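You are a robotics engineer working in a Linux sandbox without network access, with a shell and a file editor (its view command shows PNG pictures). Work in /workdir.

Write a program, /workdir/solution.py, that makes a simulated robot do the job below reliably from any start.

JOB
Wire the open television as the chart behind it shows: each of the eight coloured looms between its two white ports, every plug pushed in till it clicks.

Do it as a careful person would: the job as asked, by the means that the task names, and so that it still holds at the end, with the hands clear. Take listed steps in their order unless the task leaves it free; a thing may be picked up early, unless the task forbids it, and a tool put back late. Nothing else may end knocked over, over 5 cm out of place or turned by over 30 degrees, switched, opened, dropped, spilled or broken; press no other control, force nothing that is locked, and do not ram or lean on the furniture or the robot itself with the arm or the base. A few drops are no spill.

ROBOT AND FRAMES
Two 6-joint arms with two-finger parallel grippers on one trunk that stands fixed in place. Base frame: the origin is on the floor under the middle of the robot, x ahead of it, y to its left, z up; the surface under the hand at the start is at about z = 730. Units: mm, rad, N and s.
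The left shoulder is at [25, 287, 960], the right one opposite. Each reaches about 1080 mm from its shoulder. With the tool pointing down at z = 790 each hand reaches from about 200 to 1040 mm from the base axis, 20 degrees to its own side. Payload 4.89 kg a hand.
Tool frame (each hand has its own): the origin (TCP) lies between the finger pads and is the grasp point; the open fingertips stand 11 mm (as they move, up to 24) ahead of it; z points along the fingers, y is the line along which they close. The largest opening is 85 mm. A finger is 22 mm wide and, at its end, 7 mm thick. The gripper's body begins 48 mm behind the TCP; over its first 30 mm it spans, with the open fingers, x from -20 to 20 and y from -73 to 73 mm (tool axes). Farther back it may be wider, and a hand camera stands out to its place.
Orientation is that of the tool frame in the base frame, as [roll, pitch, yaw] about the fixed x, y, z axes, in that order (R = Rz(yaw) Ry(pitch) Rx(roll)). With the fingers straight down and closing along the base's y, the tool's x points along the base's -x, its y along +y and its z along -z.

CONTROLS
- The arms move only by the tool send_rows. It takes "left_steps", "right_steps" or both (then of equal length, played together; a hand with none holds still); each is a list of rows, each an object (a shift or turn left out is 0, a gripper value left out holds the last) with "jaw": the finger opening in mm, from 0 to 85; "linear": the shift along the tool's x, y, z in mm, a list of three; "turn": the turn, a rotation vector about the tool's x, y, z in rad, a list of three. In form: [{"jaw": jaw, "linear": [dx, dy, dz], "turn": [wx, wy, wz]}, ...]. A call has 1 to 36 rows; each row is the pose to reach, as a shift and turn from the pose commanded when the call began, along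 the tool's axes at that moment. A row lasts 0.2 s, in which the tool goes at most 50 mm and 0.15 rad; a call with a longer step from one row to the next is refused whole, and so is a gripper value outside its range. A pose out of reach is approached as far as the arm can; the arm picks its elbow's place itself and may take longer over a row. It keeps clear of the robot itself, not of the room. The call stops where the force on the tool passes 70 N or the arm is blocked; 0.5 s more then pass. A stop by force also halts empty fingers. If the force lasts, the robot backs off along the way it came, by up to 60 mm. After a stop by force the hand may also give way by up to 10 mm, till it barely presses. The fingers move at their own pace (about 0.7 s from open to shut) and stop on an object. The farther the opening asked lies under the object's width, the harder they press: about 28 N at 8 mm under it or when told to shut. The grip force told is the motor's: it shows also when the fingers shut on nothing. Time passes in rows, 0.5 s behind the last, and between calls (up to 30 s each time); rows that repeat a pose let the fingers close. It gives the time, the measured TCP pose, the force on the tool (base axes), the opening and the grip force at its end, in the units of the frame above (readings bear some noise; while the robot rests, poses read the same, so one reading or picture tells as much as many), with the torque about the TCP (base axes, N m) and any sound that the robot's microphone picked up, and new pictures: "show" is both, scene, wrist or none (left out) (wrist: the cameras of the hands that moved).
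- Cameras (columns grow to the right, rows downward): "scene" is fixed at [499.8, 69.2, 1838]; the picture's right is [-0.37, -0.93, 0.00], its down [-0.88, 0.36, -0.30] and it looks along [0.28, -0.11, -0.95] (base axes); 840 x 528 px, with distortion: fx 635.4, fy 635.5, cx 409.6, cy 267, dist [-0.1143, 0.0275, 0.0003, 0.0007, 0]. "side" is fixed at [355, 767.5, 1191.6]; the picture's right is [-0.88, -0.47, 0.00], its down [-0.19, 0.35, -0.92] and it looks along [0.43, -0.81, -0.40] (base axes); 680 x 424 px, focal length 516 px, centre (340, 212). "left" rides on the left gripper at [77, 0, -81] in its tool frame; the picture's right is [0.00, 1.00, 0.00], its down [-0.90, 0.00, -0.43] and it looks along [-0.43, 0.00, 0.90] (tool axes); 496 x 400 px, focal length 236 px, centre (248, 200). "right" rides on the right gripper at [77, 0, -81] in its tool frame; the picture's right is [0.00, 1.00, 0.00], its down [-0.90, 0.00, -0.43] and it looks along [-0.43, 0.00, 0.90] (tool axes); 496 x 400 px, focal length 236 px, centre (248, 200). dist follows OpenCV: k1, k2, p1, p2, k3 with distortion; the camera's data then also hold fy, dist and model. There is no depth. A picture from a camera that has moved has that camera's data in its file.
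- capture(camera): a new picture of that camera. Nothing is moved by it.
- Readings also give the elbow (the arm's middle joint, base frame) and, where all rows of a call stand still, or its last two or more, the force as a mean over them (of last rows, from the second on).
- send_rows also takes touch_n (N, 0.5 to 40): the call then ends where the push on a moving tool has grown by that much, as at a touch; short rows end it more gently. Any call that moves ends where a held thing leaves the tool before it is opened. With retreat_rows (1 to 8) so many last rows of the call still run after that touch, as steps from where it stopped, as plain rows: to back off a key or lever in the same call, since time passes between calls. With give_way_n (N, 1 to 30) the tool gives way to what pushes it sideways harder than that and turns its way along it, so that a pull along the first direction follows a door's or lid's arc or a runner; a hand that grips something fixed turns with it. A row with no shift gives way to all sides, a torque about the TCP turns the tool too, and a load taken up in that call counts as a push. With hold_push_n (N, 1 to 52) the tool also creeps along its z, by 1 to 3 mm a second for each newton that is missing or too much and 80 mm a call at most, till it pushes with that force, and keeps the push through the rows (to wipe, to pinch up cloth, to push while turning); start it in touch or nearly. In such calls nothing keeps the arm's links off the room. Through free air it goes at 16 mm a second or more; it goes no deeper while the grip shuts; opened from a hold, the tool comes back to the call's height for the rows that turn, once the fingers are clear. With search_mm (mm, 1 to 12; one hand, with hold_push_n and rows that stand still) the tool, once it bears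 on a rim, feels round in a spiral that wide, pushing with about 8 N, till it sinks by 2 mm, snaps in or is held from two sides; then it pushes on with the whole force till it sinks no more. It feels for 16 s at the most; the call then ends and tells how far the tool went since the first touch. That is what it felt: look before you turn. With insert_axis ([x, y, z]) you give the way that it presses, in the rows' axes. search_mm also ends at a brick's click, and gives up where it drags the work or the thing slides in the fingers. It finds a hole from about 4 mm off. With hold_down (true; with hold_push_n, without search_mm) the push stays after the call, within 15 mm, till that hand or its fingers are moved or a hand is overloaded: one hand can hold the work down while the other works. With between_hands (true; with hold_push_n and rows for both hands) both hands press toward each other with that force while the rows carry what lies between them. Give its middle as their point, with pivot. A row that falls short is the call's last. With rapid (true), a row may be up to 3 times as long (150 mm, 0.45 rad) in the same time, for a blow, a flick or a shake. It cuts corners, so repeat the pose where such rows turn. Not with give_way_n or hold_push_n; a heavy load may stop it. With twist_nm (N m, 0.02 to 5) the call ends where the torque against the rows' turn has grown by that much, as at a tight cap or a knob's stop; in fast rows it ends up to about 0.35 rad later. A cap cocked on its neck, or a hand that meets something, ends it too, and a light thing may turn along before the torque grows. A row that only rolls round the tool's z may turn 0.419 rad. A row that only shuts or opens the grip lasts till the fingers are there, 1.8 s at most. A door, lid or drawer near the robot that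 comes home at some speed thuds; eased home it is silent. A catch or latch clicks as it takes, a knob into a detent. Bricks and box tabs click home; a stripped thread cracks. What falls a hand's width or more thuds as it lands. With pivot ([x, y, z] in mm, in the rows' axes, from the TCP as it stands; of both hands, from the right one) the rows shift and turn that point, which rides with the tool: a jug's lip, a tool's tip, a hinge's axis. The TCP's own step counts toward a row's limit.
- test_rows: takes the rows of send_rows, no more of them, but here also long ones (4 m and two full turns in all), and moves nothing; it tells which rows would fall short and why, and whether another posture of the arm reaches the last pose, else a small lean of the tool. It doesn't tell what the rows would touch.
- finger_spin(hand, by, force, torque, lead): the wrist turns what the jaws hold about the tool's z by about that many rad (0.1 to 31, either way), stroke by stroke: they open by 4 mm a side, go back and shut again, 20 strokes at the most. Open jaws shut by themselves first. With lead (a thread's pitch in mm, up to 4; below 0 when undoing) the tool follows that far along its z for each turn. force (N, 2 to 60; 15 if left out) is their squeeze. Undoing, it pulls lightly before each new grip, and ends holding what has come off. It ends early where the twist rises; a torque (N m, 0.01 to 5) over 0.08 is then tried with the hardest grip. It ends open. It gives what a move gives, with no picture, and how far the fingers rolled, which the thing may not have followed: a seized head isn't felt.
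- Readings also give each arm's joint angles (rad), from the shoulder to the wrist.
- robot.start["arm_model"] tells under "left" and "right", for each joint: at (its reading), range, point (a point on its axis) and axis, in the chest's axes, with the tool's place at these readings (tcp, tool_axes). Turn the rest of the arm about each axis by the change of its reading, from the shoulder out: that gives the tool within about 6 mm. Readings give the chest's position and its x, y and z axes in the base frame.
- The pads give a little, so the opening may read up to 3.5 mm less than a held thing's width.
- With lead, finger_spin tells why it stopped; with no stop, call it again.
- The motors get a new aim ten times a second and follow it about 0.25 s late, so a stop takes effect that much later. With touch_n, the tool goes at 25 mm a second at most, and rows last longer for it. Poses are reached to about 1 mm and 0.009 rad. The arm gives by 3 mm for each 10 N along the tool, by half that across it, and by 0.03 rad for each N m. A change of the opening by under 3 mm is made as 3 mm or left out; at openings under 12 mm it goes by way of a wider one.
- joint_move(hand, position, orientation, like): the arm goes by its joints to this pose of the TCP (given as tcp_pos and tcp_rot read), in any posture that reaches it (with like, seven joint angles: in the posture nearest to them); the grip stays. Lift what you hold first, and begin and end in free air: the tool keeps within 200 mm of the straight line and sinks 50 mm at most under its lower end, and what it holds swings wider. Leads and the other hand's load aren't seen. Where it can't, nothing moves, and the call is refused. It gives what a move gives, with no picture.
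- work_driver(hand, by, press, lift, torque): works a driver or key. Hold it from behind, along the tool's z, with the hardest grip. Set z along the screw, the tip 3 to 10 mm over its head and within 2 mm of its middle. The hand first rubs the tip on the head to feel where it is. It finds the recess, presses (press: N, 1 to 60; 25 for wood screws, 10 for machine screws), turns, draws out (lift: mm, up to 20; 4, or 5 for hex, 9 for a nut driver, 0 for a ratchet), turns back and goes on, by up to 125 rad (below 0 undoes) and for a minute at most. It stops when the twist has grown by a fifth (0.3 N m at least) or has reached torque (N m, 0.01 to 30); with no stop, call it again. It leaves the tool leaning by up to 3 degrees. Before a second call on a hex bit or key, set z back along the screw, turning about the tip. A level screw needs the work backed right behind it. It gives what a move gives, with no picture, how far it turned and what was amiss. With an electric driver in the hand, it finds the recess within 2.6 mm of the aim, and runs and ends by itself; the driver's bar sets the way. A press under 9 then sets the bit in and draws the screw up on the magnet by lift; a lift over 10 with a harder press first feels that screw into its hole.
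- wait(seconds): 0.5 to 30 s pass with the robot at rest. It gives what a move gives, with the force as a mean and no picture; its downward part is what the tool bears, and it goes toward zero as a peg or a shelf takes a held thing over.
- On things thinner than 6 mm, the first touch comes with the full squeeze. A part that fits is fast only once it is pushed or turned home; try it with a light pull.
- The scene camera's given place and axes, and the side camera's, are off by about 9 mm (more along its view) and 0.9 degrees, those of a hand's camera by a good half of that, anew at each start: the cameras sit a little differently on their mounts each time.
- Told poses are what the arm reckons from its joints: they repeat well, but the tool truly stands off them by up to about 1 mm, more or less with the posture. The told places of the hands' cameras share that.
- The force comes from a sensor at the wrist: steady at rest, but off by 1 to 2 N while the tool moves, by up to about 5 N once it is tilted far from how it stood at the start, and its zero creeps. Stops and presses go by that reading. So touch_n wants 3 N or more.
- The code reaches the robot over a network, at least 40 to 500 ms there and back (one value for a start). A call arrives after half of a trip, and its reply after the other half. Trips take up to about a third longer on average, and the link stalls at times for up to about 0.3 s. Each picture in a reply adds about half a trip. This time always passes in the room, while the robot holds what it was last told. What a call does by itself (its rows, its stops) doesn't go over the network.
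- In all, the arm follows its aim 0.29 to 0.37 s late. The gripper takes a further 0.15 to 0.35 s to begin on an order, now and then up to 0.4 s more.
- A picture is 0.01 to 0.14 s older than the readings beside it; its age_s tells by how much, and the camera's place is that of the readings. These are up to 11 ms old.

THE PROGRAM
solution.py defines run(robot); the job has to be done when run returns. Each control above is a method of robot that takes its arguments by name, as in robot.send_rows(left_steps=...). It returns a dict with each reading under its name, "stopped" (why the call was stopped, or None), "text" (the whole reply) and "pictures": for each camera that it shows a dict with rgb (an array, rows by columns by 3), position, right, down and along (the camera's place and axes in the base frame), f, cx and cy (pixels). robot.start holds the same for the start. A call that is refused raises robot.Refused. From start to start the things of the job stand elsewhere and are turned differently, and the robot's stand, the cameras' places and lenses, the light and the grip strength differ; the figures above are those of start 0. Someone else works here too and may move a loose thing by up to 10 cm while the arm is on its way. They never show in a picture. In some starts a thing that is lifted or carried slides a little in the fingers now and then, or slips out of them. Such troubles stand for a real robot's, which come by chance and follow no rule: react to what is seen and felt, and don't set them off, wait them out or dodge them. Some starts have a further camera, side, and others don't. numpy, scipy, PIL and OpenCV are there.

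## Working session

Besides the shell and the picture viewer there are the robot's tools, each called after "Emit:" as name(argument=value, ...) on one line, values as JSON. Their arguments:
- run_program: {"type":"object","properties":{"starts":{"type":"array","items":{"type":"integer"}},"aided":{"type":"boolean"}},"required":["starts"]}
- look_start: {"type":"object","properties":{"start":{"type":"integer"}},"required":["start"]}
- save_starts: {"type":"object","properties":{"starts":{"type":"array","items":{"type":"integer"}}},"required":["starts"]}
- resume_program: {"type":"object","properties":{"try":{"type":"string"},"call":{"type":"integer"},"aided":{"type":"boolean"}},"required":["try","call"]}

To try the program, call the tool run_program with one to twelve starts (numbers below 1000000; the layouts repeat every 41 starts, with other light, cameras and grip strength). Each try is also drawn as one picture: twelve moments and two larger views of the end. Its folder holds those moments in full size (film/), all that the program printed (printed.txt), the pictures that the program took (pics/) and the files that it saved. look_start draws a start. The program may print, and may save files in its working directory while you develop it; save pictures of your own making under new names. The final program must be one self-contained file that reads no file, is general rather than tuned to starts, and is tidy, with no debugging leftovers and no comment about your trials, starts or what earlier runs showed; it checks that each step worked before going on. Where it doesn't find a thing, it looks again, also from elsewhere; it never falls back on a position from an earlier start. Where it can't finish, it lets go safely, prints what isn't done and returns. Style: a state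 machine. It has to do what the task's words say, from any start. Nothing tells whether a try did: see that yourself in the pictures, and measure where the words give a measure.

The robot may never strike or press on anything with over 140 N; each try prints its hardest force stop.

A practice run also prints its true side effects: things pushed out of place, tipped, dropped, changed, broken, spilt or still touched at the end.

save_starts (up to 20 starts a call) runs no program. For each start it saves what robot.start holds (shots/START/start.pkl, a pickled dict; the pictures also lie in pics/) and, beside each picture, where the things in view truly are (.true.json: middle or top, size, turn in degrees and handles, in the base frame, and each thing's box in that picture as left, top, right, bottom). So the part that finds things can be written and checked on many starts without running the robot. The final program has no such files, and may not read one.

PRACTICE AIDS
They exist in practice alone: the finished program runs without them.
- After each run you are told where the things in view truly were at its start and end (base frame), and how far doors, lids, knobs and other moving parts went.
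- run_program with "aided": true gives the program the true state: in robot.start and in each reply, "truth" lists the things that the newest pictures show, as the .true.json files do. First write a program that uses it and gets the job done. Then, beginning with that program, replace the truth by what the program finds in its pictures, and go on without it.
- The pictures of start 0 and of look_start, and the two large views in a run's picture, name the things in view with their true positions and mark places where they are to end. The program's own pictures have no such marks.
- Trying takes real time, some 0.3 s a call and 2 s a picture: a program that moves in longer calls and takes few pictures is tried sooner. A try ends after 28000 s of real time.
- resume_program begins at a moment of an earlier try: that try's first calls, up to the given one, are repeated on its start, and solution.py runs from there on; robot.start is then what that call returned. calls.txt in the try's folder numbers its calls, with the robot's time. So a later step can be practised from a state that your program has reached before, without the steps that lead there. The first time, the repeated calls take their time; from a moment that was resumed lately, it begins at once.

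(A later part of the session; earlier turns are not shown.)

View /workdir/v/vs.png

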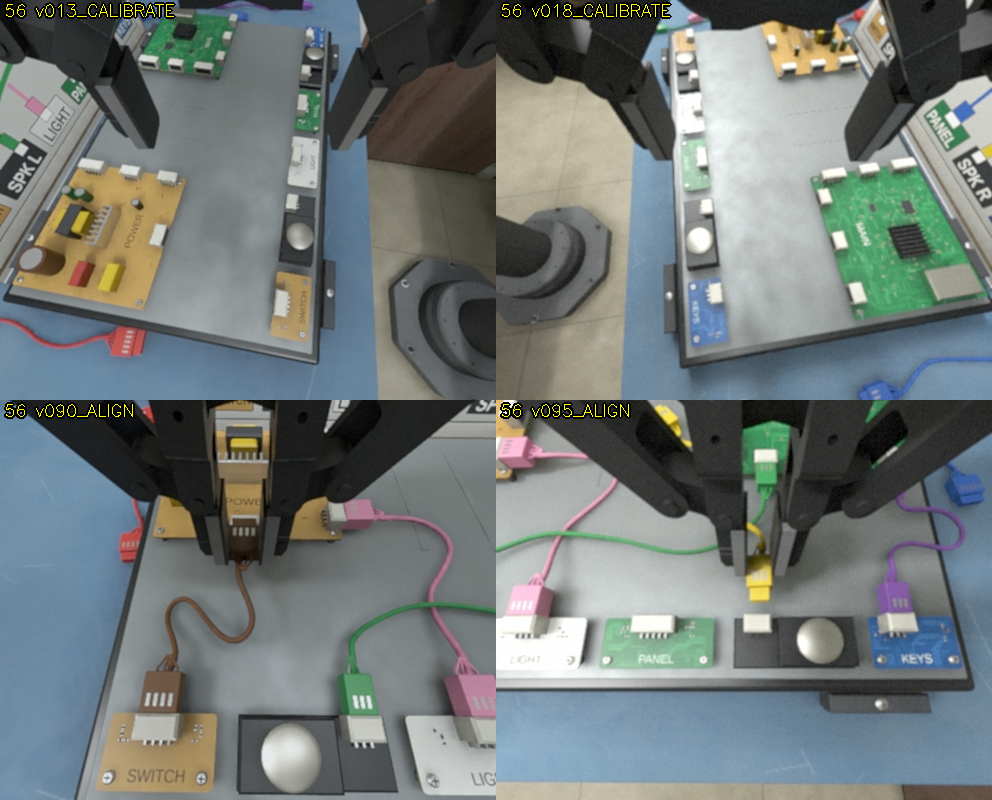

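```bash
cd /workdir/dev; wc -l parts/p?.py; cat parts/p9.py
```

```text
  102 parts/p0.py
  108 parts/p1.py
  261 parts/p2.py
  279 parts/p3.py
  105 parts/p4.py
  245 parts/p5.py
  132 parts/p6.py
  263 parts/p7.py
  300 parts/p8.py
  433 parts/p9.py
 2228 total
# ----------------------------------------------------------------- looking

def aimed(hand, orientation, target, angles, length):
    """The tool frame whose camera sees a target from this far, at these
    angles forward and sideways from the fingers; and the line of sight."""
    sight = orientation[:3, :3] @ (-np.tan(angles[0]), np.tan(angles[1]), 1)
    sight /= norm(sight)
    eye = (orientation @ hand.mount)[:3, 3]
    return shifted(orientation, target - length * sight - eye), sight


def close_viewpoints(grip, obstacles):
    """Two tool frames near a grip that see its piece from different angles."""
    hand, target = grip.hand, grip.piece[:3, 3]
    upright = tool_frame(target + 80 * UP, hand.coordinates(grip.tool)[3])
    options = []
    for (cost, orientation), angles in itertools.product(
            ((0, grip.tool), (0.3, upright), (0.4, hand.eased(upright))),
            ((0.02, 0), (0.12, 0.4), (0.12, -0.4), (0.25, 0), (0.45, 0), (0.62, 0))):
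        for length in (145, 165, 190, 220):
            tool, sight = aimed(hand, orientation, target, angles, length)
            if (sight[2] < -0.65 and tool[2, 3] > target[2] + 45 and hand.reaches(tool, 12)
                    and obstacles.gap(hand, tool, JAW_OPEN) > 14):
                options.append((cost + abs(angles[1]) + length / 100, sight, tool))
                break

    def drawback(pair):
        (cost, sight, _), (other_cost, other_sight, _) = pair
        return cost + other_cost + 5 * max(0.0, 0.6 - norm(sight - other_sight))

    pair = min(itertools.combinations(options, 2), key=drawback, default=())
    return [tool for _, _, tool in pair]


# Where to look from, for each area: x, y, z and the way the camera looks.
LOOKOUTS = {
    "pan": ((0, 0, 890, AWAY),),
    "left": ((20, 410, 880, RIGHTWARD), (20, 290, 880, RIGHTWARD)),
    "right": ((20, -400, 880, LEFTWARD), (20, -290, 880, LEFTWARD)),
    "pan, closer": ((-10, 130, 870, AWAY), (-10, -130, 870, AWAY), (-30, 0, 870, TOWARD)),
    "edges": ((-110, 330, 890, AWAY), (70, 330, 890, AWAY), (-110, 0, 890, AWAY),
              (-110, -330, 890, AWAY), (70, -330, 890, AWAY)),
}
PORT_LOOKOUTS = ((-35, -150, 850, AWAY), (-35, -50, 850, AWAY), (75, -60, 850, AWAY),
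                 (75, 65, 850, AWAY), (-35, 50, 850, AWAY), (-35, 150, 850, AWAY))
# For the left hand, mirrored for the right: x, y, z, yaw and lean.
CALIBRATION_POSES = ((-20, 90, 960, -0.26, 0.17), (-60, 120, 890, -1.4, 0),
                     (-30, 150, 860, -2.44, 0), (-50, 110, 870, 1.05, 0),
                     (-10, 130, 860, 0, 0.35))
# In the base frame.
SEARCH_SPOTS = ((660, 20, 1030), (600, -100, 1080), (660, 200, 1060), (560, 60, 1120))
SEARCH_AREA = (400, 1200, -750, 550)
PARKING = (400, 340, 1060)


# ------------------------------------------------------- the state machine

class State(Enum):
    FIND_SET = auto()
    CALIBRATE = auto()
    SURVEY = auto()
    PLAN = auto()
    INSPECT = auto()
    GRASP = auto()
    CARRY = auto()
    ALIGN = auto()
    INSERT = auto()
    PUT_DOWN = auto()
    TURN_OVER = auto()
    RELEASE = auto()
    VERIFY = auto()
    FINISH = auto()


MOST_ATTEMPTS = 20
# For each attempt at a port: the push and the width of the search.
PUSHES = ((22, 2.5), (26, 4), (34, 4))
GIVE = 0.42  # of the arm, in mm for each N
CRUISE = 850.0


class Wiring:
    """Each state is the method of its name and returns the next state."""

    def __init__(self, robot):
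        self.hands = [Hand(robot, "left"), Hand(robot, "right")]
        self.hand = self.hands[0]
        self.layout = Layout()
        self.stale = ["right", "pan", "left"]
        self.plan_made = self.holding = None
        self.failures = []
        self.attempts, self.shifts = Counter(), Counter()
        self.calibrations = self.searches = self.checks = self.pushes = self.upsets = 0

    def step(self, state):
        """A state that is broken off is followed by a fresh look."""
        try:
            return getattr(self, state.name.lower())()
        except (self.hand.robot.Refused, ValueError) as error:
            print(f"{state.name} was broken off: {error}")
        self.upsets += 1
        if state is State.FINISH:
            return None
        if self.upsets > 3 or state in (State.FIND_SET, State.CALIBRATE):
            return State.FINISH
        self.stale = ["pan", "left", "right"]
        return State.PUT_DOWN if self.holding else State.SURVEY

    # Moving an empty hand

    def park(self, hand):
        spot = tool_frame(np.multiply(PARKING, (1, hand.sign, 1)))
        self.steer(hand, hand.base_to_tv @ spot, JAW_OPEN)

    def travel(self, hand, goal, jaw=JAW_OPEN):
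        """Only one hand is over the bench at a time."""
        if hand is not self.hand:
            self.park(self.hand)
        self.hand = hand
        return self.steer(hand, goal, jaw)

    def steer(self, hand, goal, jaw):
        """Take the shortest of three ways that is clear."""
        def raised(tool):
            return shifted(tool, max(0.0, CRUISE - tool[2, 3]) * UP)

        def in_the_open(tool):
            x, y, z, yaw = hand.coordinates(tool)[:4]
            return tool_frame((min(x, -20), max(y, -360), max(z, CRUISE + 30)), yaw)

        here, obstacles = hand.tool, Obstacles(self.layout)
        widest = max(jaw, hand.jaw)
        gap = min(12.0, *(obstacles.gap(hand, tool, widest) - 1 for tool in (here, goal)))
        for way in ([], [raised(here), raised(goal)],
                    [raised(here), in_the_open(here), in_the_open(goal), raised(goal)]):
            if obstacles.passes(hand, [here, *way, goal], widest, gap):
                break
        return hand.move(*way, goal, jaw=jaw, hold=1)

    def look_from(self, x, y, z, yaw):
        """A picture by the hand that is best placed to take it."""
        tool = tool_frame((x, y, z), yaw)
        hand = min(self.hands, key=lambda hand: (
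            not hand.reaches(tool), hand.sign * y < -200, hand is not self.hand))
        self.travel(hand, hand.eased(tool))
        return hand.look()

    # Getting ready

    def find_set(self):
        left, right = self.hands
        right.move(tool_frame(np.multiply(PARKING, (1, -1, 1))), jaw=JAW_OPEN)
        for spot in SEARCH_SPOTS:
            left.move(tool_frame(spot), jaw=JAW_OPEN, hold=1)
            place, share = find_boards(left.look(), SEARCH_AREA,
                                       np.radians(np.arange(-20, 21, 2)))
            if share > 0.35:
                for hand in self.hands:
                    hand.base_to_tv, hand.surroundings = inv(place), Obstacles(self.layout)
                return State.CALIBRATE
        print("The television was not found.")
        return State.FINISH

    def calibrate(self):
        """A poor fit is tried again with pictures from a little higher up."""
        views = []
        for hand in self.hands:
            hand.mount = hand.told_mount
            for x, y, z, yaw, lean in CALIBRATION_POSES:
                position = (x, hand.sign * y, z + 12 * self.calibrations)
                self.travel(hand, tool_frame(position, hand.sign * yaw, lean))
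                views.append(hand.look())
        if calibrate(self.hands, views) > 0.6 - 0.08 * self.calibrations:
            for hand in self.hands:
                balance_white(hand, [view for view in views if view.hand is hand])
            return State.SURVEY
        self.calibrations += 1
        if self.calibrations < 3:
            return State.CALIBRATE
        print("The cameras could not be calibrated.")
        return State.FINISH

    # Choosing

    def survey(self):
        for area in dict.fromkeys(self.stale):
            for lookout in LOOKOUTS[area]:
                self.layout.update(Colours(self.look_from(*lookout)))
        self.stale = []
        return State.PLAN

    def ranking(self):
        """The unwired looms: one that is begun first, then in their best
        order, but each after those that lie on it."""
        layout, order = self.layout, []

        def enter(loom, waiting):
            if loom not in order and loom not in waiting:
                for upper in [] if layout.seats(loom) else layout.covers(loom):
                    enter(upper, waiting + [loom])
                order.append(loom)

        unwired = filter(layout.open_ports, LOOMS)
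        for loom in sorted(unwired, key=lambda loom: not layout.seats(loom)):
            enter(loom, [])
        return [loom for loom in order if self.attempts[loom] < MOST_ATTEMPTS]

    def planner(self, loom):
        return Planner(self.layout, loom, self.hands, self.failures)

    def plan(self):
        self.layout.trace_cords()
        looms = self.ranking()
        if not looms:
            return State.VERIFY
        for loom in looms:
            if not self.layout.loose(loom) and self.searches < 2:
                break
            self.plan_made = self.planner(loom).best(self.shifts[loom])
            if self.plan_made:
                self.attempts[loom] += 1
                return State.INSPECT
        self.searches += 1
        self.stale = ["pan, closer"] if self.searches == 1 else list(LOOKOUTS)
        return State.SURVEY if self.searches < 4 else State.VERIFY

    def inspect(self):
        """Look at the chosen piece from close by, and plan its grip anew."""
        grip = self.plan_made.grip
        pictures = []
        for tool in close_viewpoints(grip, Obstacles(self.layout)):
            self.travel(grip.hand, tool)
            pictures.append(Colours(grip.hand.look()))
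        for colours in sorted(pictures, key=lambda colours: colours.view.camera[2, 2]):
            self.layout.update(colours)
        plug = grip.plug and pictures and measure_plug(pictures, grip.loom, grip.piece)
        if plug:
            self.layout.add(plug)
        self.layout.trace_cords()
        if pictures and (plug or not grip.plug):
            self.plan_made = self.planner(grip.loom).best(self.shifts[grip.loom], grip)
            if self.plan_made and self.plan_made.grip.plug in (plug, None):
                return State.GRASP
        return self.setback(grip)

    def setback(self, grip):
        self.failures.append(grip)
        self.stale.append(area_of(grip.piece))
        return State.SURVEY

    # Handling

    def grasp(self):
        grip = self.plan_made.grip
        hand, up = grip.hand, along_pads(grip.tool)
        self.travel(hand, shifted(grip.tool, 40 * up), grip.jaw)
        hand.move(shifted(grip.tool, 10 * up), hold=1, touch_n=6)
        hand.move(grip.tool, touch_n=4, hold=1)
        if (hand.tool[2, 3] < grip.tool[2, 3] + 2
                or grip.by_sides and bite(grip.plug, hand.tool) > 0.3):
            hand.set_jaw(0)
            grip.take(hand.tool)
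            self.holding, self.pushes = grip, 0
            self.stale = ["pan", area_of(grip.piece)]
            if grip.by_sides and abs(hand.jaw - 2 * PLUG_HALF) < 1.6:
                return State.TURN_OVER
            if grip.holds():
                if grip.by_sides:
                    self.measure_held(hand.look(), grip)
                return State.CARRY if self.plan_made.legs else State.INSERT
        self.let_go()
        return self.setback(grip)

    @staticmethod
    def measure_held(view, grip):
        """Find where the plug sits in the fingers.  One picture tells little
        about depth, so small changes along the line of sight are ignored."""
        colours, expected = Colours(view), view.tool @ grip.held
        firm, firm_met = fit_plug([colours], grip.loom, expected,
                                  [0.5, 0.4, 0.4, 0.01, 0.015, 0.015], (2, 1.5, 1.5), True)
        slid, slid_met = fit_plug([colours], grip.loom, expected,
                                  [3, 0.4, 3, 0.05, 0.15, 0.015], (6, 4, 3, 2, 1.5, 1.5), True)
        plug = slid if slid_met > firm_met + 0.2 else firm
        sight = (expected - view.camera)[:3, 3]
        sight /= norm(sight)
        depth = np.clip((plug - expected)[:3, 3] @ sight, -6, 6)
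        grip.held = inv(view.tool) @ shifted(plug, -depth * sight)

    def carry(self):
        plan = self.plan_made
        grip, hand = plan.grip, plan.grip.hand
        self.layout.forget(grip.loom)
        for leg in plan.legs:
            options = {} if leg.hanging else {"touch_n": 9}
            arrived = hand.move(*plan.tools(leg), step=32, hold=2, **options)
            if not grip.holds():
                self.stale = ["pan", "left", "right"]
                return State.RELEASE
            if not arrived:
                return State.PUT_DOWN
        return State.ALIGN if plan.port else State.RELEASE

    def align(self):
        """See the plug and its port in one picture, and bring them in line."""
        grip, port = self.plan_made.grip, self.plan_made.port
        hand = grip.hand
        view = hand.look()
        self.measure_held(view, grip)
        view.cover(plug_corners(grip.loom, view.tool @ grip.held, 1))
        for loom in LOOMS:
            for seat in self.layout.seats(loom):
                view.cover(plug_corners(loom, shifted(seat, -7 * seat[:3, 0]), 1))
        register(view, [0.7] * 3 + [0.003] * 3, (2, 1.5, 1.5), 230)
        grip.held = view.correction @ grip.held
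        home = grip.carrying(port.seat(1))
        if not hand.reaches(home, 0) or Obstacles(self.layout).gap(hand, home, grip.width) <= 0:
            return State.PUT_DOWN
        if not hand.move(grip.carrying(port.seat(HOVER_SHORT - 1)), hold=1, touch_n=6):
            return State.PUT_DOWN
        hand.move(grip.carrying(port.seat(8.5)), hold=1)
        return State.INSERT

    def insert(self):
        """Push till it clicks: straight at first, then feeling for the mouth,
        and harder at each new attempt."""
        grip, port = self.plan_made.grip, self.plan_made.port
        hand, (push, search) = grip.hand, PUSHES[self.pushes]
        hand.heard.discard("snap")
        if grip.holds():
            hand.move(grip.carrying(port.seat(-GIVE * push)), step=0.7, hold=1, touch_n=push)
        if grip.holds() and "snap" not in hand.heard:
            hand.send([{}] * 3, hold_push_n=push, search_mm=search,
                      insert_axis=(heading(port.inward) @ hand.tool[:3, :3]).tolist(),
                      pivot=apply(grip.held, (PLUG_NOSE - 0.5, 0, 0)).tolist())
        if "snap" in hand.heard:
            self.layout.forget(grip.loom)
            self.layout.seated.add(port)
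            self.searches = 0
            return State.RELEASE
        self.withdraw(grip, port)
        self.pushes += 1
        return State.ALIGN if grip.holds() and self.pushes < len(PUSHES) else State.PUT_DOWN

    @staticmethod
    def withdraw(grip, port):
        """Straight out of the port, or up if the plug has slid over it."""
        hand, clear = grip.hand, grip.carrying(port.seat(HOVER_SHORT))
        if difference(port.seat(), hand.tool @ grip.held)[0] > 12:
            hand.move(shifted(hand.tool, 30 * UP))
        else:
            for _ in range(3):
                if distance(hand.tool, clear) > 2:
                    hand.move(clear, step=3, hold=1, touch_n=40)
        hand.move(grip.carrying(hover(port)), hold=1, touch_n=20)

    def put_down(self):
        """Lay what is held on a free spot nearby, to take it up afresh."""
        self.failures.append(self.plan_made.grip)
        if self.plan_made.grip.hand.jaw > EMPTY_JAW:
            self.lower((0,))
        return State.RELEASE

    def turn_over(self):
        """A plug that is held by its faces is let go nearly flat."""
        way = -np.copysign(0.95, roll_of(self.plan_made.grip.plug.frame))
        self.failures.append(self.plan_made.grip)
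        self.lower((way, -way, 0))
        return State.RELEASE

    def lower(self, rolls):
        """Bring what is held to the floor, with the first roll that has room."""
        grip = self.plan_made.grip
        hand, planner = grip.hand, self.planner(grip.loom)
        self.layout.forget(grip.loom)
        jaw, start = hand.jaw + RELEASE_PLAY, hand.tool @ grip.held
        places = planner.resting_places(grip, start, (0, 25, 50, 80))[:40]
        for roll, (_, goal) in itertools.product(rolls, places):
            tool = over_floor(grip.carrying(goal @ frame(roll=roll)), (jaw,),
                              floor_height(*goal[:2, 3]) + TIP_GAP)
            way = [shifted(end, (max(start[2, 3] + 10, goal[2, 3] + 25) - piece[2, 3]) * UP)
                   for end, piece in ((hand.tool, start), (tool, goal))]
            if hand.reaches(tool) and planner.obstacles.passes(hand, [*way, tool], jaw):
                hand.move(*way, tool, touch_n=8)
                return

    def release(self):
        plan = self.plan_made
        self.let_go()
        self.shifts[plan.grip.loom] += plan.port is None
        return State.VERIFY if "pop" in plan.grip.hand.heard else State.SURVEY

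    def let_go(self):
        """Open the fingers a little, if they are shut, and draw them clear."""
        hand = self.hand
        if self.holding:
            hand.set_jaw(max(hand.jaw + RELEASE_PLAY, 12))
            self.holding = None
        hand.move(shifted(hand.tool, 45 * along_pads(hand.tool)), step=25)

    # Ending

    def verify(self):
        """See that every plug which has clicked still sits in its port."""
        pictures = [Colours(self.look_from(*lookout)) for lookout in PORT_LOOKOUTS]
        for hand in self.hands:
            hand.heard.clear()
        loosened = [port for loom in LOOMS for port in loom.ports
                    if port in self.layout.seated and stands_out(pictures, loom, port) > 2.2]
        self.layout.seated -= set(loosened)
        self.checks += bool(loosened)
        self.stale.append("pan")
        work_left = self.ranking() and self.searches < 4 and self.checks < 8
        return State.SURVEY if work_left else State.FINISH

    def finish(self):
        for loom in LOOMS:
            for port in self.layout.open_ports(loom):
                print(f"Not done: the {loom.name} loom is not plugged into {port.name}.")
        if self.holding:
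            self.lower((0,))
            self.let_go()
        self.park(self.hand)


def area_of(piece):
    x, y, _ = piece[:3, 3]
    return "pan" if within(CASE, x, y) else "left" if y > 0 else "right"


def run(robot):
    wiring, state = Wiring(robot), State.FIND_SET
    while state:
        state = wiring.step(state)
```

```bash
cd /workdir/dev; cat parts/p0.py parts/p1.py parts/p2.py; cat tail.py; cat mk.sh
```

```text
"""Wire the open television: eight coloured looms, sixteen plugs.

The hand cameras are calibrated against the television itself.  From then on
a state machine surveys the looms, plans one plug at a time, picks it up,
carries it to its port and pushes it in till it clicks.

Lengths are in mm, angles in rad, forces in N.  A frame is a 4 x 4 matrix.
Unless a name says otherwise, places are given in the television's frame: its
origin is on the floor under the set's middle, x points at the chart, y left.
"""
import itertools
from collections import Counter
from copy import copy
from dataclasses import dataclass, field
from enum import Enum, auto
from functools import lru_cache, partial

import cv2
import numpy as np
from numpy.linalg import inv, norm
from scipy import ndimage, sparse
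from scipy.sparse.csgraph import dijkstra
from scipy.spatial.distance import cdist
from scipy.spatial.transform import Rotation

# ---------------------------------------------------------------- geometry

UP = np.array([0.0, 0.0, 1.0])
FINGERS_DOWN = np.diag([-1.0, 1.0, -1.0])


def frame(position=(0, 0, 0), yaw=0.0, pitch=0.0, roll=0.0):
    result = np.eye(4)
    result[:3, :3] = Rotation.from_euler("ZYX", [yaw, pitch, roll]).as_matrix()
    result[:3, 3] = position
    return result


def nudge(step):
    """The frame for a shift and a rotation vector, six numbers in all."""
    result = frame(step[:3])
    result[:3, :3] = Rotation.from_rotvec(step[3:]).as_matrix()
    return result


def difference(start, end):
    """The nudge, along the axes of one frame, that leads to another."""
    step = inv(start) @ end
    return np.r_[step[:3, 3], Rotation.from_matrix(step[:3, :3]).as_rotvec()]


def apply(transform, points):
    return np.asarray(points) @ transform[:3, :3].T + transform[:3, 3]


def shifted(transform, shift):
    result = transform.copy()
    result[:3, 3] += shift
    return result


def heading(angle):
    return np.array([np.cos(angle), np.sin(angle), 0.0])


def yaw_of(transform):
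    return np.arctan2(transform[1, 0], transform[0, 0])


def pitch_of(transform):
    return -np.arcsin(np.clip(transform[2, 0], -1, 1))


def roll_of(transform):
    """The roll of a thing that is the same upside down."""
    return wrap(2 * np.arctan2(transform[2, 1], transform[2, 2])) / 2


def bearing_of(vector):
    return np.arctan2(vector[1], vector[0])


def distance(one, other):
    """How far two frames lie apart, seen from above."""
    return norm(one[:2, 3] - other[:2, 3])


def wrap(angle):
    return (angle + np.pi) % (2 * np.pi) - np.pi


def tool_frame(position, yaw=0.0, lean=0.0, roll=0.0):
    """Fingers down.  The camera looks toward yaw; a lean points them there."""
    result = frame(position, yaw, -lean, roll)
    result[:3, :3] = result[:3, :3] @ FINGERS_DOWN
    return result


def box_corners(xs, ys, zs):
    return np.array(list(itertools.product(xs, ys, zs)), float)


# ------------------------------------------------------- the things at hand

BENCH, PAN, BOARD, PORT_AXIS, PORT_TOP = 730.0, 760.0, 768.0, 773.6, 779.0
PORT_DEPTH = 10.3

# A plug's frame: origin in its middle, x toward its nose, z across its faces.
PLUG_REAR, PLUG_SHOULDER, PLUG_NOSE = -12.5, 5.5, 12.5
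PLUG_HALF, NOSE_HALF = 5.0, 2.8
CORD = 4.0

LEFTWARD, RIGHTWARD, AWAY, TOWARD = np.pi / 2, -np.pi / 2, 0.0, np.pi


@dataclass(frozen=True)
class Port:
    """The middle of a port's mouth and the way in which its plug goes in."""
    name: str
    x: float
    y: float
    inward: float

    def seat(self, short_by=0.0):
        """The frame of a plug that is home, or that far short of it."""
        back = (PLUG_SHOULDER + short_by) * heading(self.inward)
        return frame(np.array([self.x, self.y, PORT_AXIS]) - back, self.inward)


@dataclass(frozen=True)
class Loom:
    """The span lies between the middles of the two plugs."""
    name: str
    colour: tuple
    width: float
    pins: int
    span: float
    ports: tuple


# The wiring that the chart shows, in the order in which it is best done.
LOOMS = (
    Loom("green", (45, 114, 62), 12.5, 3, 265,
         (Port("SPK L", -97, 96, TOWARD), Port("MAIN", 9, -104.3, AWAY))),
    Loom("purple", (85, 53, 110), 12.5, 3, 170,
         (Port("KEYS", -97, -176.1, TOWARD), Port("MAIN", 9, -194.1, AWAY))),
    Loom("brown", (111, 74, 52), 17, 4, 168,
         (Port("SWITCH", -97, 187.1, TOWARD), Port("POWER", 9, 150, AWAY))),
    Loom("yellow", (148, 122, 20), 12.5, 3, 170,
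         (Port("SPK R", -97, -96.3, TOWARD), Port("MAIN", 9, -149.1, AWAY))),
    Loom("pink", (210, 122, 157), 17, 4, 188,
         (Port("LIGHT", -97, 40.2, TOWARD), Port("POWER", 25, 85, LEFTWARD))),
    Loom("red", (168, 52, 48), 22, 5, 188,
         (Port("POWER", 107, 85, LEFTWARD), Port("MAIN", 107, -75, RIGHTWARD))),
    Loom("orange", (172, 94, 34), 17, 4, 188,
         (Port("POWER", 65, 85, LEFTWARD), Port("MAIN", 69, -75, RIGHTWARD))),
    Loom("blue", (42, 66, 135), 22, 5, 188,
         (Port("PANEL", -97, -37.2, TOWARD), Port("MAIN", 31, -75, RIGHTWARD))),
)

# Rectangles as x from, x to, y from, y to.
CASE, PAN_AREA = (-139, 139, -226, 226), (-132, 132, -219, 219)
BOARDS = {
    "POWER": (9, 127, 85, 212), "MAIN": (9, 127, -212, -75),
    "SWITCH": (-127, -97, 162, 212), "SPK L": (-127, -97, 81, 153),
    "LIGHT": (-127, -97, 7.8, 72), "PANEL": (-127, -97, -70, -4.2),
    "SPK R": (-127, -97, -153, -81), "KEYS": (-127, -97, -211.8, -162.2),
}
# Brackets, the chart's foot and the parts on the boards, with their heights.
FITTINGS = (
    ((-155, -139, 138, 202), 756), ((-155, -139, -202, -138), 756),
    ((139, 170, -222, 222), 756),
    ((32, 124, 110, 208), 800), ((62, 104, -182, -140), 786),
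    ((76, 127, -212, -185), 782), ((-127, -97, 108, 153), 784),
    ((-127, -97, -153, -108), 784),
)
CHART_FOOT, CHART_SLOPE, CHART_HALF, CHART_TOP = 160.0, 0.28, 222.0, 1040.0
BENCH_AREA = (-190, 258, -575, 575)
BACK_WALL, RIGHT_WALL = (258, 900, -900, 900), (-900, 900, -900, -585)
DOOR = (-900, -226, -900, -562)


def within(rectangle, x, y, margin=0.0):
    x0, x1, y0, y1 = rectangle
    return ((x > x0 - margin) & (x < x1 + margin)
            & (y > y0 - margin) & (y < y1 + margin))


def solids():
    """The boxes that stand on the bench or the pan, each as a rectangle and
    the heights of its foot and its top."""
    for rectangle in BOARDS.values():
        yield rectangle, BOARD - 2, BOARD
    for rectangle, top in FITTINGS:
        yield rectangle, BOARD if top > PAN else BENCH, top
    for loom in LOOMS:
        half = loom.width / 2 + 1.3
        for port in loom.ports:
            corners = apply(frame((port.x, port.y, 0), port.inward),
                            [(0, -half, 0), (PORT_DEPTH, half, 0)])
            yield np.sort(corners, axis=0).T[:2].ravel(), BOARD, PORT_TOP


SOLIDS = tuple(solids())


def floor_height(x, y):
    return np.where(within(CASE, x, y), PAN, BENCH)


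# ------------------------------------------------------------------- hands

JAW_OPEN, EMPTY_JAW = 85.0, 0.2
WRIST_TURN_LIMIT = 2.98
WRIST_RADIUS = 64.0
SOUNDS = ("snap", "pop")


def fingertip(jaw):
    """How far the fingertips stand ahead of the TCP."""
    return float(np.interp(jaw, [22, 30, 40, 50, 60, 85],
                           [24, 23.5, 22.4, 20.8, 18.7, 11]))


def finger_pieces(jaw):
    """Both fingers as convex sets of corners in the tool's frame."""
    inner, tip = jaw / 2, fingertip(jaw)
    sections = ((tip, 11, inner, inner + 8),
                (tip - 9, 11, inner, inner + 12.5),
                (tip - 21, 11, inner, inner + 15.5),
                (tip - 36, 12, inner, inner + 19),
                (tip - 46, 16, inner, inner + 29),
                (-62, 20, inner * 0.6, max(inner + 29, 62)))
    for side in (-1, 1):
        rings = [box_corners((-half, half), (side * near, side * far), (z,))
                 for z, half, near, far in sections]
        for lower, upper in zip(rings, rings[1:]):
            yield np.vstack([lower, upper])


def sample(image, pixels, blend=cv2.INTER_LINEAR):
    """An image's values at a grid of pixels; zero outside it."""
    return cv2.remap(image, np.float32(pixels), None, blend)


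@dataclass
class View:
    """A picture from a hand's camera."""
    hand: "Hand"
    rgb: np.ndarray
    lens: tuple
    tool_in_base: np.ndarray
    jaw: float
    correction: np.ndarray = field(default_factory=lambda: np.eye(4))

    def __post_init__(self):
        """Mask what the fingers leave in sight."""
        self.clear = np.zeros(self.rgb.shape[:2], np.uint8)
        self.clear[2:-2, 2:-2] = 255
        for piece in finger_pieces(self.jaw):
            self.paint(self.clear, apply(inv(self.hand.mount), piece), 0)

    @property
    def tool(self):
        return self.hand.base_to_tv @ self.tool_in_base @ self.correction

    @property
    def camera(self):
        return self.tool @ self.hand.mount

    def pixels(self, points_in_camera):
        """Column and row, with the first pixel's middle at 0, 0."""
        f, cx, cy = self.lens
        depth = np.maximum(points_in_camera[..., 2:], 1.0)
        return f * points_in_camera[..., :2] / depth + (cx - 0.5, cy - 0.5)

    def project(self, points):
        return self.pixels(apply(inv(self.camera), points))

    def locate(self, column, row, height):
        """The points at this height that these pixels show."""
        f, cx, cy = self.lens
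        camera = self.camera
        rays = np.stack(np.broadcast_arrays(column + 0.5 - cx, row + 0.5 - cy, f),
                        axis=-1) @ camera[:3, :3].T
        lengths = (height - camera[2, 3]) / np.minimum(rays[..., 2], -1.0)
        return camera[:3, 3] + rays * lengths[..., None]

    def scale(self, points):
        """Pixels to the millimetre."""
        depth = apply(inv(self.camera), points)[..., 2]
        return self.lens[0] / np.maximum(depth, 1.0)

    def paint(self, image, corners, value):
        """Fill the outline of a convex body given in the camera's frame."""
        ahead = corners[:, 2] > 5
        cuts = [a + (b - a) * (5 - a[2]) / (b[2] - a[2])
                for a in corners[ahead] for b in corners[~ahead]]
        if ahead.any():
            outline = self.pixels(np.vstack([corners[ahead], *cuts]))
            cv2.fillConvexPoly(image, cv2.convexHull(np.int32(outline * 8)),
                               value, shift=3)

    def cover(self, corners):
        """Mark what a convex body hides as out of sight."""
        self.paint(self.clear, apply(inv(self.camera), corners), 0)

    def read(self, image, points, blend=cv2.INTER_LINEAR):
        """What an image of this view holds where the points appear."""
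        spots = self.project(points)
        if spots.ndim == 3:
            return sample(image, spots, blend)
        return sample(image, spots[None], blend)[0]

    def shows(self, points):
        return self.read(self.clear, points) > 250


class Hand:
    """One arm with its gripper and camera."""

    def __init__(self, robot, side):
        self.robot, self.side = robot, side
        self.sign = 1 if side == "left" else -1
        self.base_to_tv = np.eye(4)
        self.surroundings = None
        self.gain = np.ones(3, np.float32)
        self.heard = set()
        self.note(robot.start)
        picture = robot.start["pictures"][side]
        camera = frame(picture["position"])
        axes = [picture[name] for name in ("right", "down", "along")]
        camera[:3, :3] = Rotation.from_matrix(np.transpose(axes)).as_matrix()
        self.mount = self.told_mount = inv(self.tool_in_base) @ camera
        self.measure_links(robot.start)

    def measure_links(self, start):
        model = start["arm_model"][self.side]
        points, across = np.array(model["point"]), np.array(model["axis"][1])
        flat = points - np.outer(points @ across, across)
        self.shoulder = points[0] + start["chest position"]
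        self.arm_length = norm(flat[3] - flat[1]) + norm(flat[4] - flat[3])
        self.wrist_offset = abs((points[6] - points[0]) @ across)
        to_tcp = np.array(model["tcp"]) - points[5]
        self.wrist_length = abs(to_tcp @ model["axis"][5])
        self.hand_length = abs(to_tcp @ model["axis"][6])

    def note(self, reply):
        roll, pitch, yaw = reply[self.side + "_tcp_rot"]
        self.tool_in_base = frame(reply[self.side + "_tcp_pos"], yaw, pitch, roll)
        self.jaw = reply[self.side + "_gripper_width"]
        self.stopped = reply["stopped"]
        self.heard |= {sound for sound in SOUNDS if sound in str(reply.get("heard"))}

    @property
    def tool(self):
        return self.base_to_tv @ self.tool_in_base

    def posture(self, tool):
        """For a tool frame: the reach to spare, the bearing of the arm's
        plane, the turn of the last joint and the middles of the wrist's
        three housings."""
        shoulder = apply(self.base_to_tv, self.shoulder)
        wrist = tool[:3, 3] - self.hand_length * tool[:3, 2] - shoulder
        sine = min(1.0, self.wrist_offset / np.hypot(wrist[0], wrist[1]))
        bearing = np.arctan2(wrist[1], wrist[0]) + self.sign * np.arcsin(sine)
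        across = heading(bearing + np.pi / 2)
        link = np.cross(tool[:3, 2], across)
        link /= norm(link)
        inner = wrist - self.wrist_length * link
        forearm_end = inner + self.sign * self.wrist_offset * across
        turn = np.arctan2(link @ -tool[:3, 1], link @ -tool[:3, 0])
        return (self.arm_length - norm(forearm_end), bearing, turn,
                shoulder + [wrist, inner, forearm_end])

    def reaches(self, tool, spare=4.0):
        slack, _, turn, _ = self.posture(tool)
        return slack >= spare and abs(turn) < WRIST_TURN_LIMIT

    def within_reach(self, tool):
        """The tool frame, drawn toward the shoulder as far as need be."""
        for _ in range(3):
            slack, bearing, _, _ = self.posture(tool)
            if slack < 2:
                tool = shifted(tool, (slack - 2) * heading(bearing))
        return tool

    def eased(self, tool):
        """The tool frame, tilted toward the shoulder and away from the wall
        as far as the arm needs."""
        def tilted(tool, axis, enough):
            for tilt in np.arange(0, 0.61, 0.05):
                result = tool.copy()
                result[:3, :3] = (Rotation.from_rotvec(tilt * heading(axis)).as_matrix()
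                                  @ tool[:3, :3])
                if enough(*self.posture(result)):
                    break
            return result

        edge = RIGHT_WALL[3] + WRIST_RADIUS + 4
        tool = tilted(tool, self.posture(tool)[1] - np.pi / 2,
                      lambda slack, bearing, turn, wrist: slack > 10)
        return tilted(tool, TOWARD,
                      lambda slack, bearing, turn, wrist: wrist[:, 1].min() > edge)

    def coordinates(self, tool):
        """Position, yaw, lean and roll; the yaw counts the wrist's turns."""
        _, bearing, turn, _ = self.posture(tool)
        upright = Rotation.from_matrix(tool[:3, :3] @ FINGERS_DOWN)
        yaw, pitch, roll = upright.as_euler("ZYX")
        yaw = bearing + turn + wrap(yaw - bearing - turn)
        return np.r_[tool[:3, 3], yaw, -pitch, roll]

    def path(self, waypoints, step=42.0):
        """The tool frames of the rows that lead through the waypoints."""
        stations = [self.coordinates(tool) for tool in waypoints]
        for start, end in zip(stations, stations[1:]):
            change = end - start
            count = max(norm(change[:3]) / step, norm(change[3:]) / 0.135, 1)
            for share in np.linspace(0, 1, int(np.ceil(count)) + 1)[1:]:
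                now = start + share * change
                yield self.within_reach(tool_frame(now[:3], *now[3:]))

    def paced(self, tools):
        """Divide the rows near obstacles, and where the arm is so nearly
        straight that its elbow would have to move fast."""
        tools = [self.tool, *tools]
        gaps = [max(0.0, self.surroundings.gap(self, tool, self.jaw)) if self.surroundings
                else np.inf for tool in tools]
        bends = np.sqrt([8 * max(0.0, self.posture(tool)[0]) / self.arm_length for tool in tools])
        for i, (before, after) in enumerate(zip(tools, tools[1:])):
            change = difference(before, after)
            size = max(norm(change[:3]), 310 * norm(change[3:]))
            longest = 14 + min(*gaps[i:i + 2], 30)
            parts = max(size / longest, abs(bends[i + 1] - bends[i]) / 0.15, 1)
            for share in np.linspace(0, 1, int(np.ceil(parts)) + 1)[1:]:
                yield before @ nudge(share * change)

    def move(self, *waypoints, step=42.0, jaw=None, hold=0, **options):
        """Go through the waypoints; False if the robot stopped on the way."""
        pending = list(self.paced(self.path([self.tool, *waypoints], step)))
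        pending += [pending[-1]] * hold
        while pending:
            rows = []
            while pending and len(rows) < 36:
                change = difference(self.tool, pending[0])
                if rows and norm(change[3:]) > 2.9:
                    break
                pending.pop(0)
                rows.append({"linear": change[:3].tolist(),
                             "turn": change[3:].tolist()})
            if jaw is not None:
                rows[0]["jaw"] = float(jaw)
            if not self.send(rows, **options):
                return False
        return True

    def send(self, rows, **options):
        self.note(self.robot.send_rows(**{self.side + "_steps": rows}, **options))
        return not self.stopped

    def set_jaw(self, jaw):
        self.send([{"jaw": float(jaw)}] * 4)

    def look(self):
        picture = self.robot.capture(camera=self.side)["pictures"][self.side]
        return View(self, np.float32(picture["rgb"]),
                    (picture["f"], picture["cx"], picture["cy"]),
                    self.tool_in_base, self.jaw)




# ======================= practice tail =======================
import pickle, time, traceback, copy as _copy
np.set_printoptions(suppress=True, precision=2, linewidth=200)
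_LOG = open('log.txt', 'w'); _N = dict(call=0, view=0, t=0.0, state='')
def log(*a):
    print(f"[{_N['call']} {_N['t']:.0f}s]", *a, file=_LOG, flush=True)
def _rpy(T): return np.degrees(Rotation.from_matrix(T[:3, :3]).as_euler('ZYX'))
def _pose(T): return f'{T[:3,3].round(1)}{_rpy(T).round(1)}'
class _Spy:
    def __init__(s, robot): s.robot = robot; s.start = robot.start; s.Refused = robot.Refused; s.truth = []
    def send_rows(s, **k):
        _N['call'] += 1; r = s.robot.send_rows(**k); _N['t'] = r['time']; s.last = r; return r
    def capture(s, **k):
        _N['call'] += 1; r = s.robot.capture(**k); s.truth = r.get('truth', []); return r
_send, _look = Hand.send, Hand.look; DROP = [0, 0]; _NOTES = []; _rng = np.random.default_rng()
def _send2(h, rows, **o):
    if _N['state'] == 'CARRY' and _rng.random() < DROP[0] and DROP[1] > 0:
        DROP[1] -= 1; k = _rng.integers(1, len(rows) + 1); _send(h, rows[:k], **o); w0 = h.jaw
        _send(h, [{'jaw': w0 + 14}] * 5); _send(h, [{'jaw': 0.0}] * 4); log('!! INJECTED DROP', h.tool[:3, 3].round(), h.jaw); _NOTES.append(f"{_N['call']}:DROP"); return False
    ok = _send(h, rows, **o); r = h.robot.last; h.force = h.base_to_tv[:3, :3] @ r[h.side + '_contact_force']
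    if h.stopped or r.get('heard') or _N['state'] in ('INSERT', 'GRASP', 'PUT_DOWN', 'ALIGN', 'CARRY', 'RELEASE', 'TURN_OVER'):
        c = h.coordinates(h.tool)
        log('   ', h.side[0], len(rows), ' '.join(f'{k[:5]}{v}' for k, v in o.items() if k not in ('insert_axis', 'pivot')), c[:3].round(1), np.degrees(c[3:]).round(1), 'F', h.force.round(1), 'jaw', h.jaw, r.get('heard') or '', (h.stopped or '').split('): ')[-1][:50], *[l[-22:] for l in r['text'].split('\n') if 'first touch' in l])
    return ok
def _look2(h):
    v = _look(h); _N['view'] += 1
    pickle.dump(dict(side=h.side, rgb=np.uint8(v.rgb), lens=v.lens, tool=v.tool_in_base, jaw=v.jaw, truth=h.robot.truth), open('v%03d_%s.pkl' % (_N['view'], _N['state']), 'wb'))
    if _N['state'] not in ('CALIBRATE',): log('    view', _N['view'], h.side[0], v.tool[:3, 3].round())
    return v
Hand.send, Hand.look = _send2, _look2
def _wrap(name, show):
    f = globals()[name]
    def g(*a, **k):
        r = f(*a, **k); show(r, *a, **k); return r
    globals()[name] = g
def _truth(h, loom, P):
    ts = [t for t in h.robot.truth if t['name'] == loom.name + ' plug']
    if not ts: return ''
    t = min(ts, key=lambda t: norm(apply(h.base_to_tv, t['centre']) - P[:3, 3]))
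    return f"TRUE d{(apply(h.base_to_tv, t['centre']) - P[:3, 3]).round(1)} yaw{t.get('yaw', 0) + 90} tilt{t.get('tilt')}"
_wrap('measure_plug', lambda r, pics, loom, near: log('    measured', r and (_pose(r.frame), float(round(r.score, 2)), _truth(pics[0].view.hand, loom, r.frame))))
def _held(r, pics, loom, guess, slack, reaches=(), held=False):
    if held: log('    held', slack[0], difference(guess, r[0]) * (1, 1, 1, 57, 57, 57), round(r[1], 2), _truth(pics[0].view.hand, loom, r[0]))
_wrap('fit_plug', _held)
_wrap('register', lambda r, v, *a: _N['state'] == 'ALIGN' and log('    register', difference(np.eye(4), v.correction) * (1, 1, 1, 57, 57, 57), r.sought, round(r.share_met(inv(v.camera)), 2)))
_wrap('calibrate', lambda r, *a: log('    miss', round(r, 2)))
_wrap('stands_out', lambda r, pics, loom, port: log('    out', loom.name, port.name, round(r, 2)))
def _desc(p):
    if p is None: return None
    g = p.grip; c = g.hand.coordinates(g.tool); e = p.legs[-1].frames if p.legs else [g.piece] * 2
    return f"{g.loom.name} {g.hand.side[0]} {'ends' if g.by_ends else 'plug' if g.plug else 'cord'} {_pose(g.piece)} tool{np.degrees(c[3:]).round()} jaw{g.jaw:.0f} b{bite(g.plug, g.tool) if g.plug else 0:.2f} gc{g.cost:.1f} -> {p.port.name if p.port else np.r_[e[-1][:2,3],np.degrees(yaw_of(e[-1]))].round()} lay{np.degrees(yaw_of(e[1])):.0f} c{p.cost:.1f}"
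_Spy.__reduce__ = lambda s: (dict, ())
def _snapshot(w, state):
    L = w.layout
    d = dict(hands=[{k: v for k, v in vars(h).items() if k not in ('robot', 'surroundings')} for h in w.hands], hand=w.hands.index(w.hand), labels=np.int8(L.labels),
             seated=[(i, j) for i, l in enumerate(LOOMS) for j, p in enumerate(l.ports) if p in L.seated], plugs=[(LOOMS.index(p.loom), p.frame, p.score) for p in L.plugs],
             plain={k: _copy.deepcopy(v) for k, v in vars(w).items() if isinstance(v, (int, float, list, bool)) and k not in ('hands', 'failures')},
             failures=[(LOOMS.index(g.loom), g.piece, g.tool) for g in w.failures],
             counters={k: {LOOMS.index(l): n for l, n in v.items()} for k, v in vars(w).items() if isinstance(v, Counter)}, state=state.name, n=dict(_N))
    import zlib
    open('s%04d_%s.pk' % (_N['call'], state.name), 'wb').write(zlib.compress(pickle.dumps(d)))
def _restore(path, robot):
    import zlib
    d = pickle.loads(zlib.decompress(open(path, 'rb').read())); w = Wiring.__new__(Wiring); w.hands = []
    for v in d['hands']:
        h = Hand.__new__(Hand); vars(h).update(v); h.robot = robot; h.surroundings = Obstacles(Layout()); w.hands.append(h)
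    w.hand = w.hands[d['hand']]; L = w.layout = Layout(); L.labels = d['labels'].astype(int)
    L.seated = {LOOMS[i].ports[j] for i, j in d['seated']}; L.plugs = [Plug(LOOMS[i], f, s) for i, f, s in d['plugs']]
    w.plan_made = w.holding = None; w.upsets = 0; vars(w).update(d['plain']); w.failures = [Grip(None, LOOMS[i], None, p, t, 0, 0) for i, p, t in d.get('failures', [])]
    for k, v in d['counters'].items(): setattr(w, k, Counter({LOOMS[i]: n for i, n in v.items()}))
    _N.update(d['n']); return w, State[d['state']]
RESUME = None; STOP = lambda w, state: False; HOOK = None
def run(robot):
    robot = _Spy(robot); t0 = time.time(); cpu = time.process_time(); notes = _NOTES
    w, state = _restore(RESUME, robot) if RESUME else (Wiring(robot), State.FIND_SET)
    try:
        while state and not STOP(w, state):
            if state in (State.SURVEY, State.PLAN, State.VERIFY): _snapshot(w, state)
            _N['state'] = state.name; log(state.name, len(w.layout.seated), w.stale if state is State.SURVEY else '')
            new = (HOOK and HOOK(w, state)) or w.step(state)
            if state is State.CALIBRATE: pickle.dump((w.hands[0].base_to_tv, [(h.mount, h.gain) for h in w.hands]), open('cal.pkl', 'wb'))
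            if state is State.SURVEY: log('    plugs', ' '.join(f'{p.loom.name}{p.frame[:2,3].round()}{p.score:.1f}' for p in w.layout.plugs))
            if state in (State.PLAN, State.INSPECT) and new in (State.INSPECT, State.GRASP): log('    plan', _desc(w.plan_made))
            usual = dict(FIND_SET='CALIBRATE', CALIBRATE='SURVEY', SURVEY='PLAN', PLAN='INSPECT VERIFY', INSPECT='GRASP', GRASP='CARRY', CARRY='ALIGN', ALIGN='INSERT', INSERT='RELEASE', PUT_DOWN='RELEASE', TURN_OVER='RELEASE', RELEASE='SURVEY', VERIFY='FINISH')
            if state is State.CARRY and new is State.RELEASE and not w.plan_made.port and w.plan_made.grip.holds():
                notes.append(f"{_N['call']}:shift({w.plan_made.grip.loom.name})"); log('!!', notes[-1])
            elif new and new.name not in usual.get(state.name, new.name):
                notes.append(f"{_N['call']}:{state.name}>{new.name}({w.plan_made.grip.loom.name if w.plan_made else ''})"); log('!!', notes[-1])
            state = new
    except Exception:
        log(traceback.format_exc()); print(traceback.format_exc()[-900:])
    s = f"seated {len(w.layout.seated)} sim {_N['t']:.0f}s real {time.time()-t0:.0f}s cpu {time.process_time()-cpu:.0f}s " + ' '.join(notes)
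    log('END', s); print(s[:900])
#!/bin/bash
# mk.sh [extra python lines]
cd /workdir; cat dev/parts/p?.py dev/tail.py > solution.py; [ -n "$1" ] && echo "$1" >> solution.py
python -c "import ast;ast.parse(open('solution.py').read())"
```

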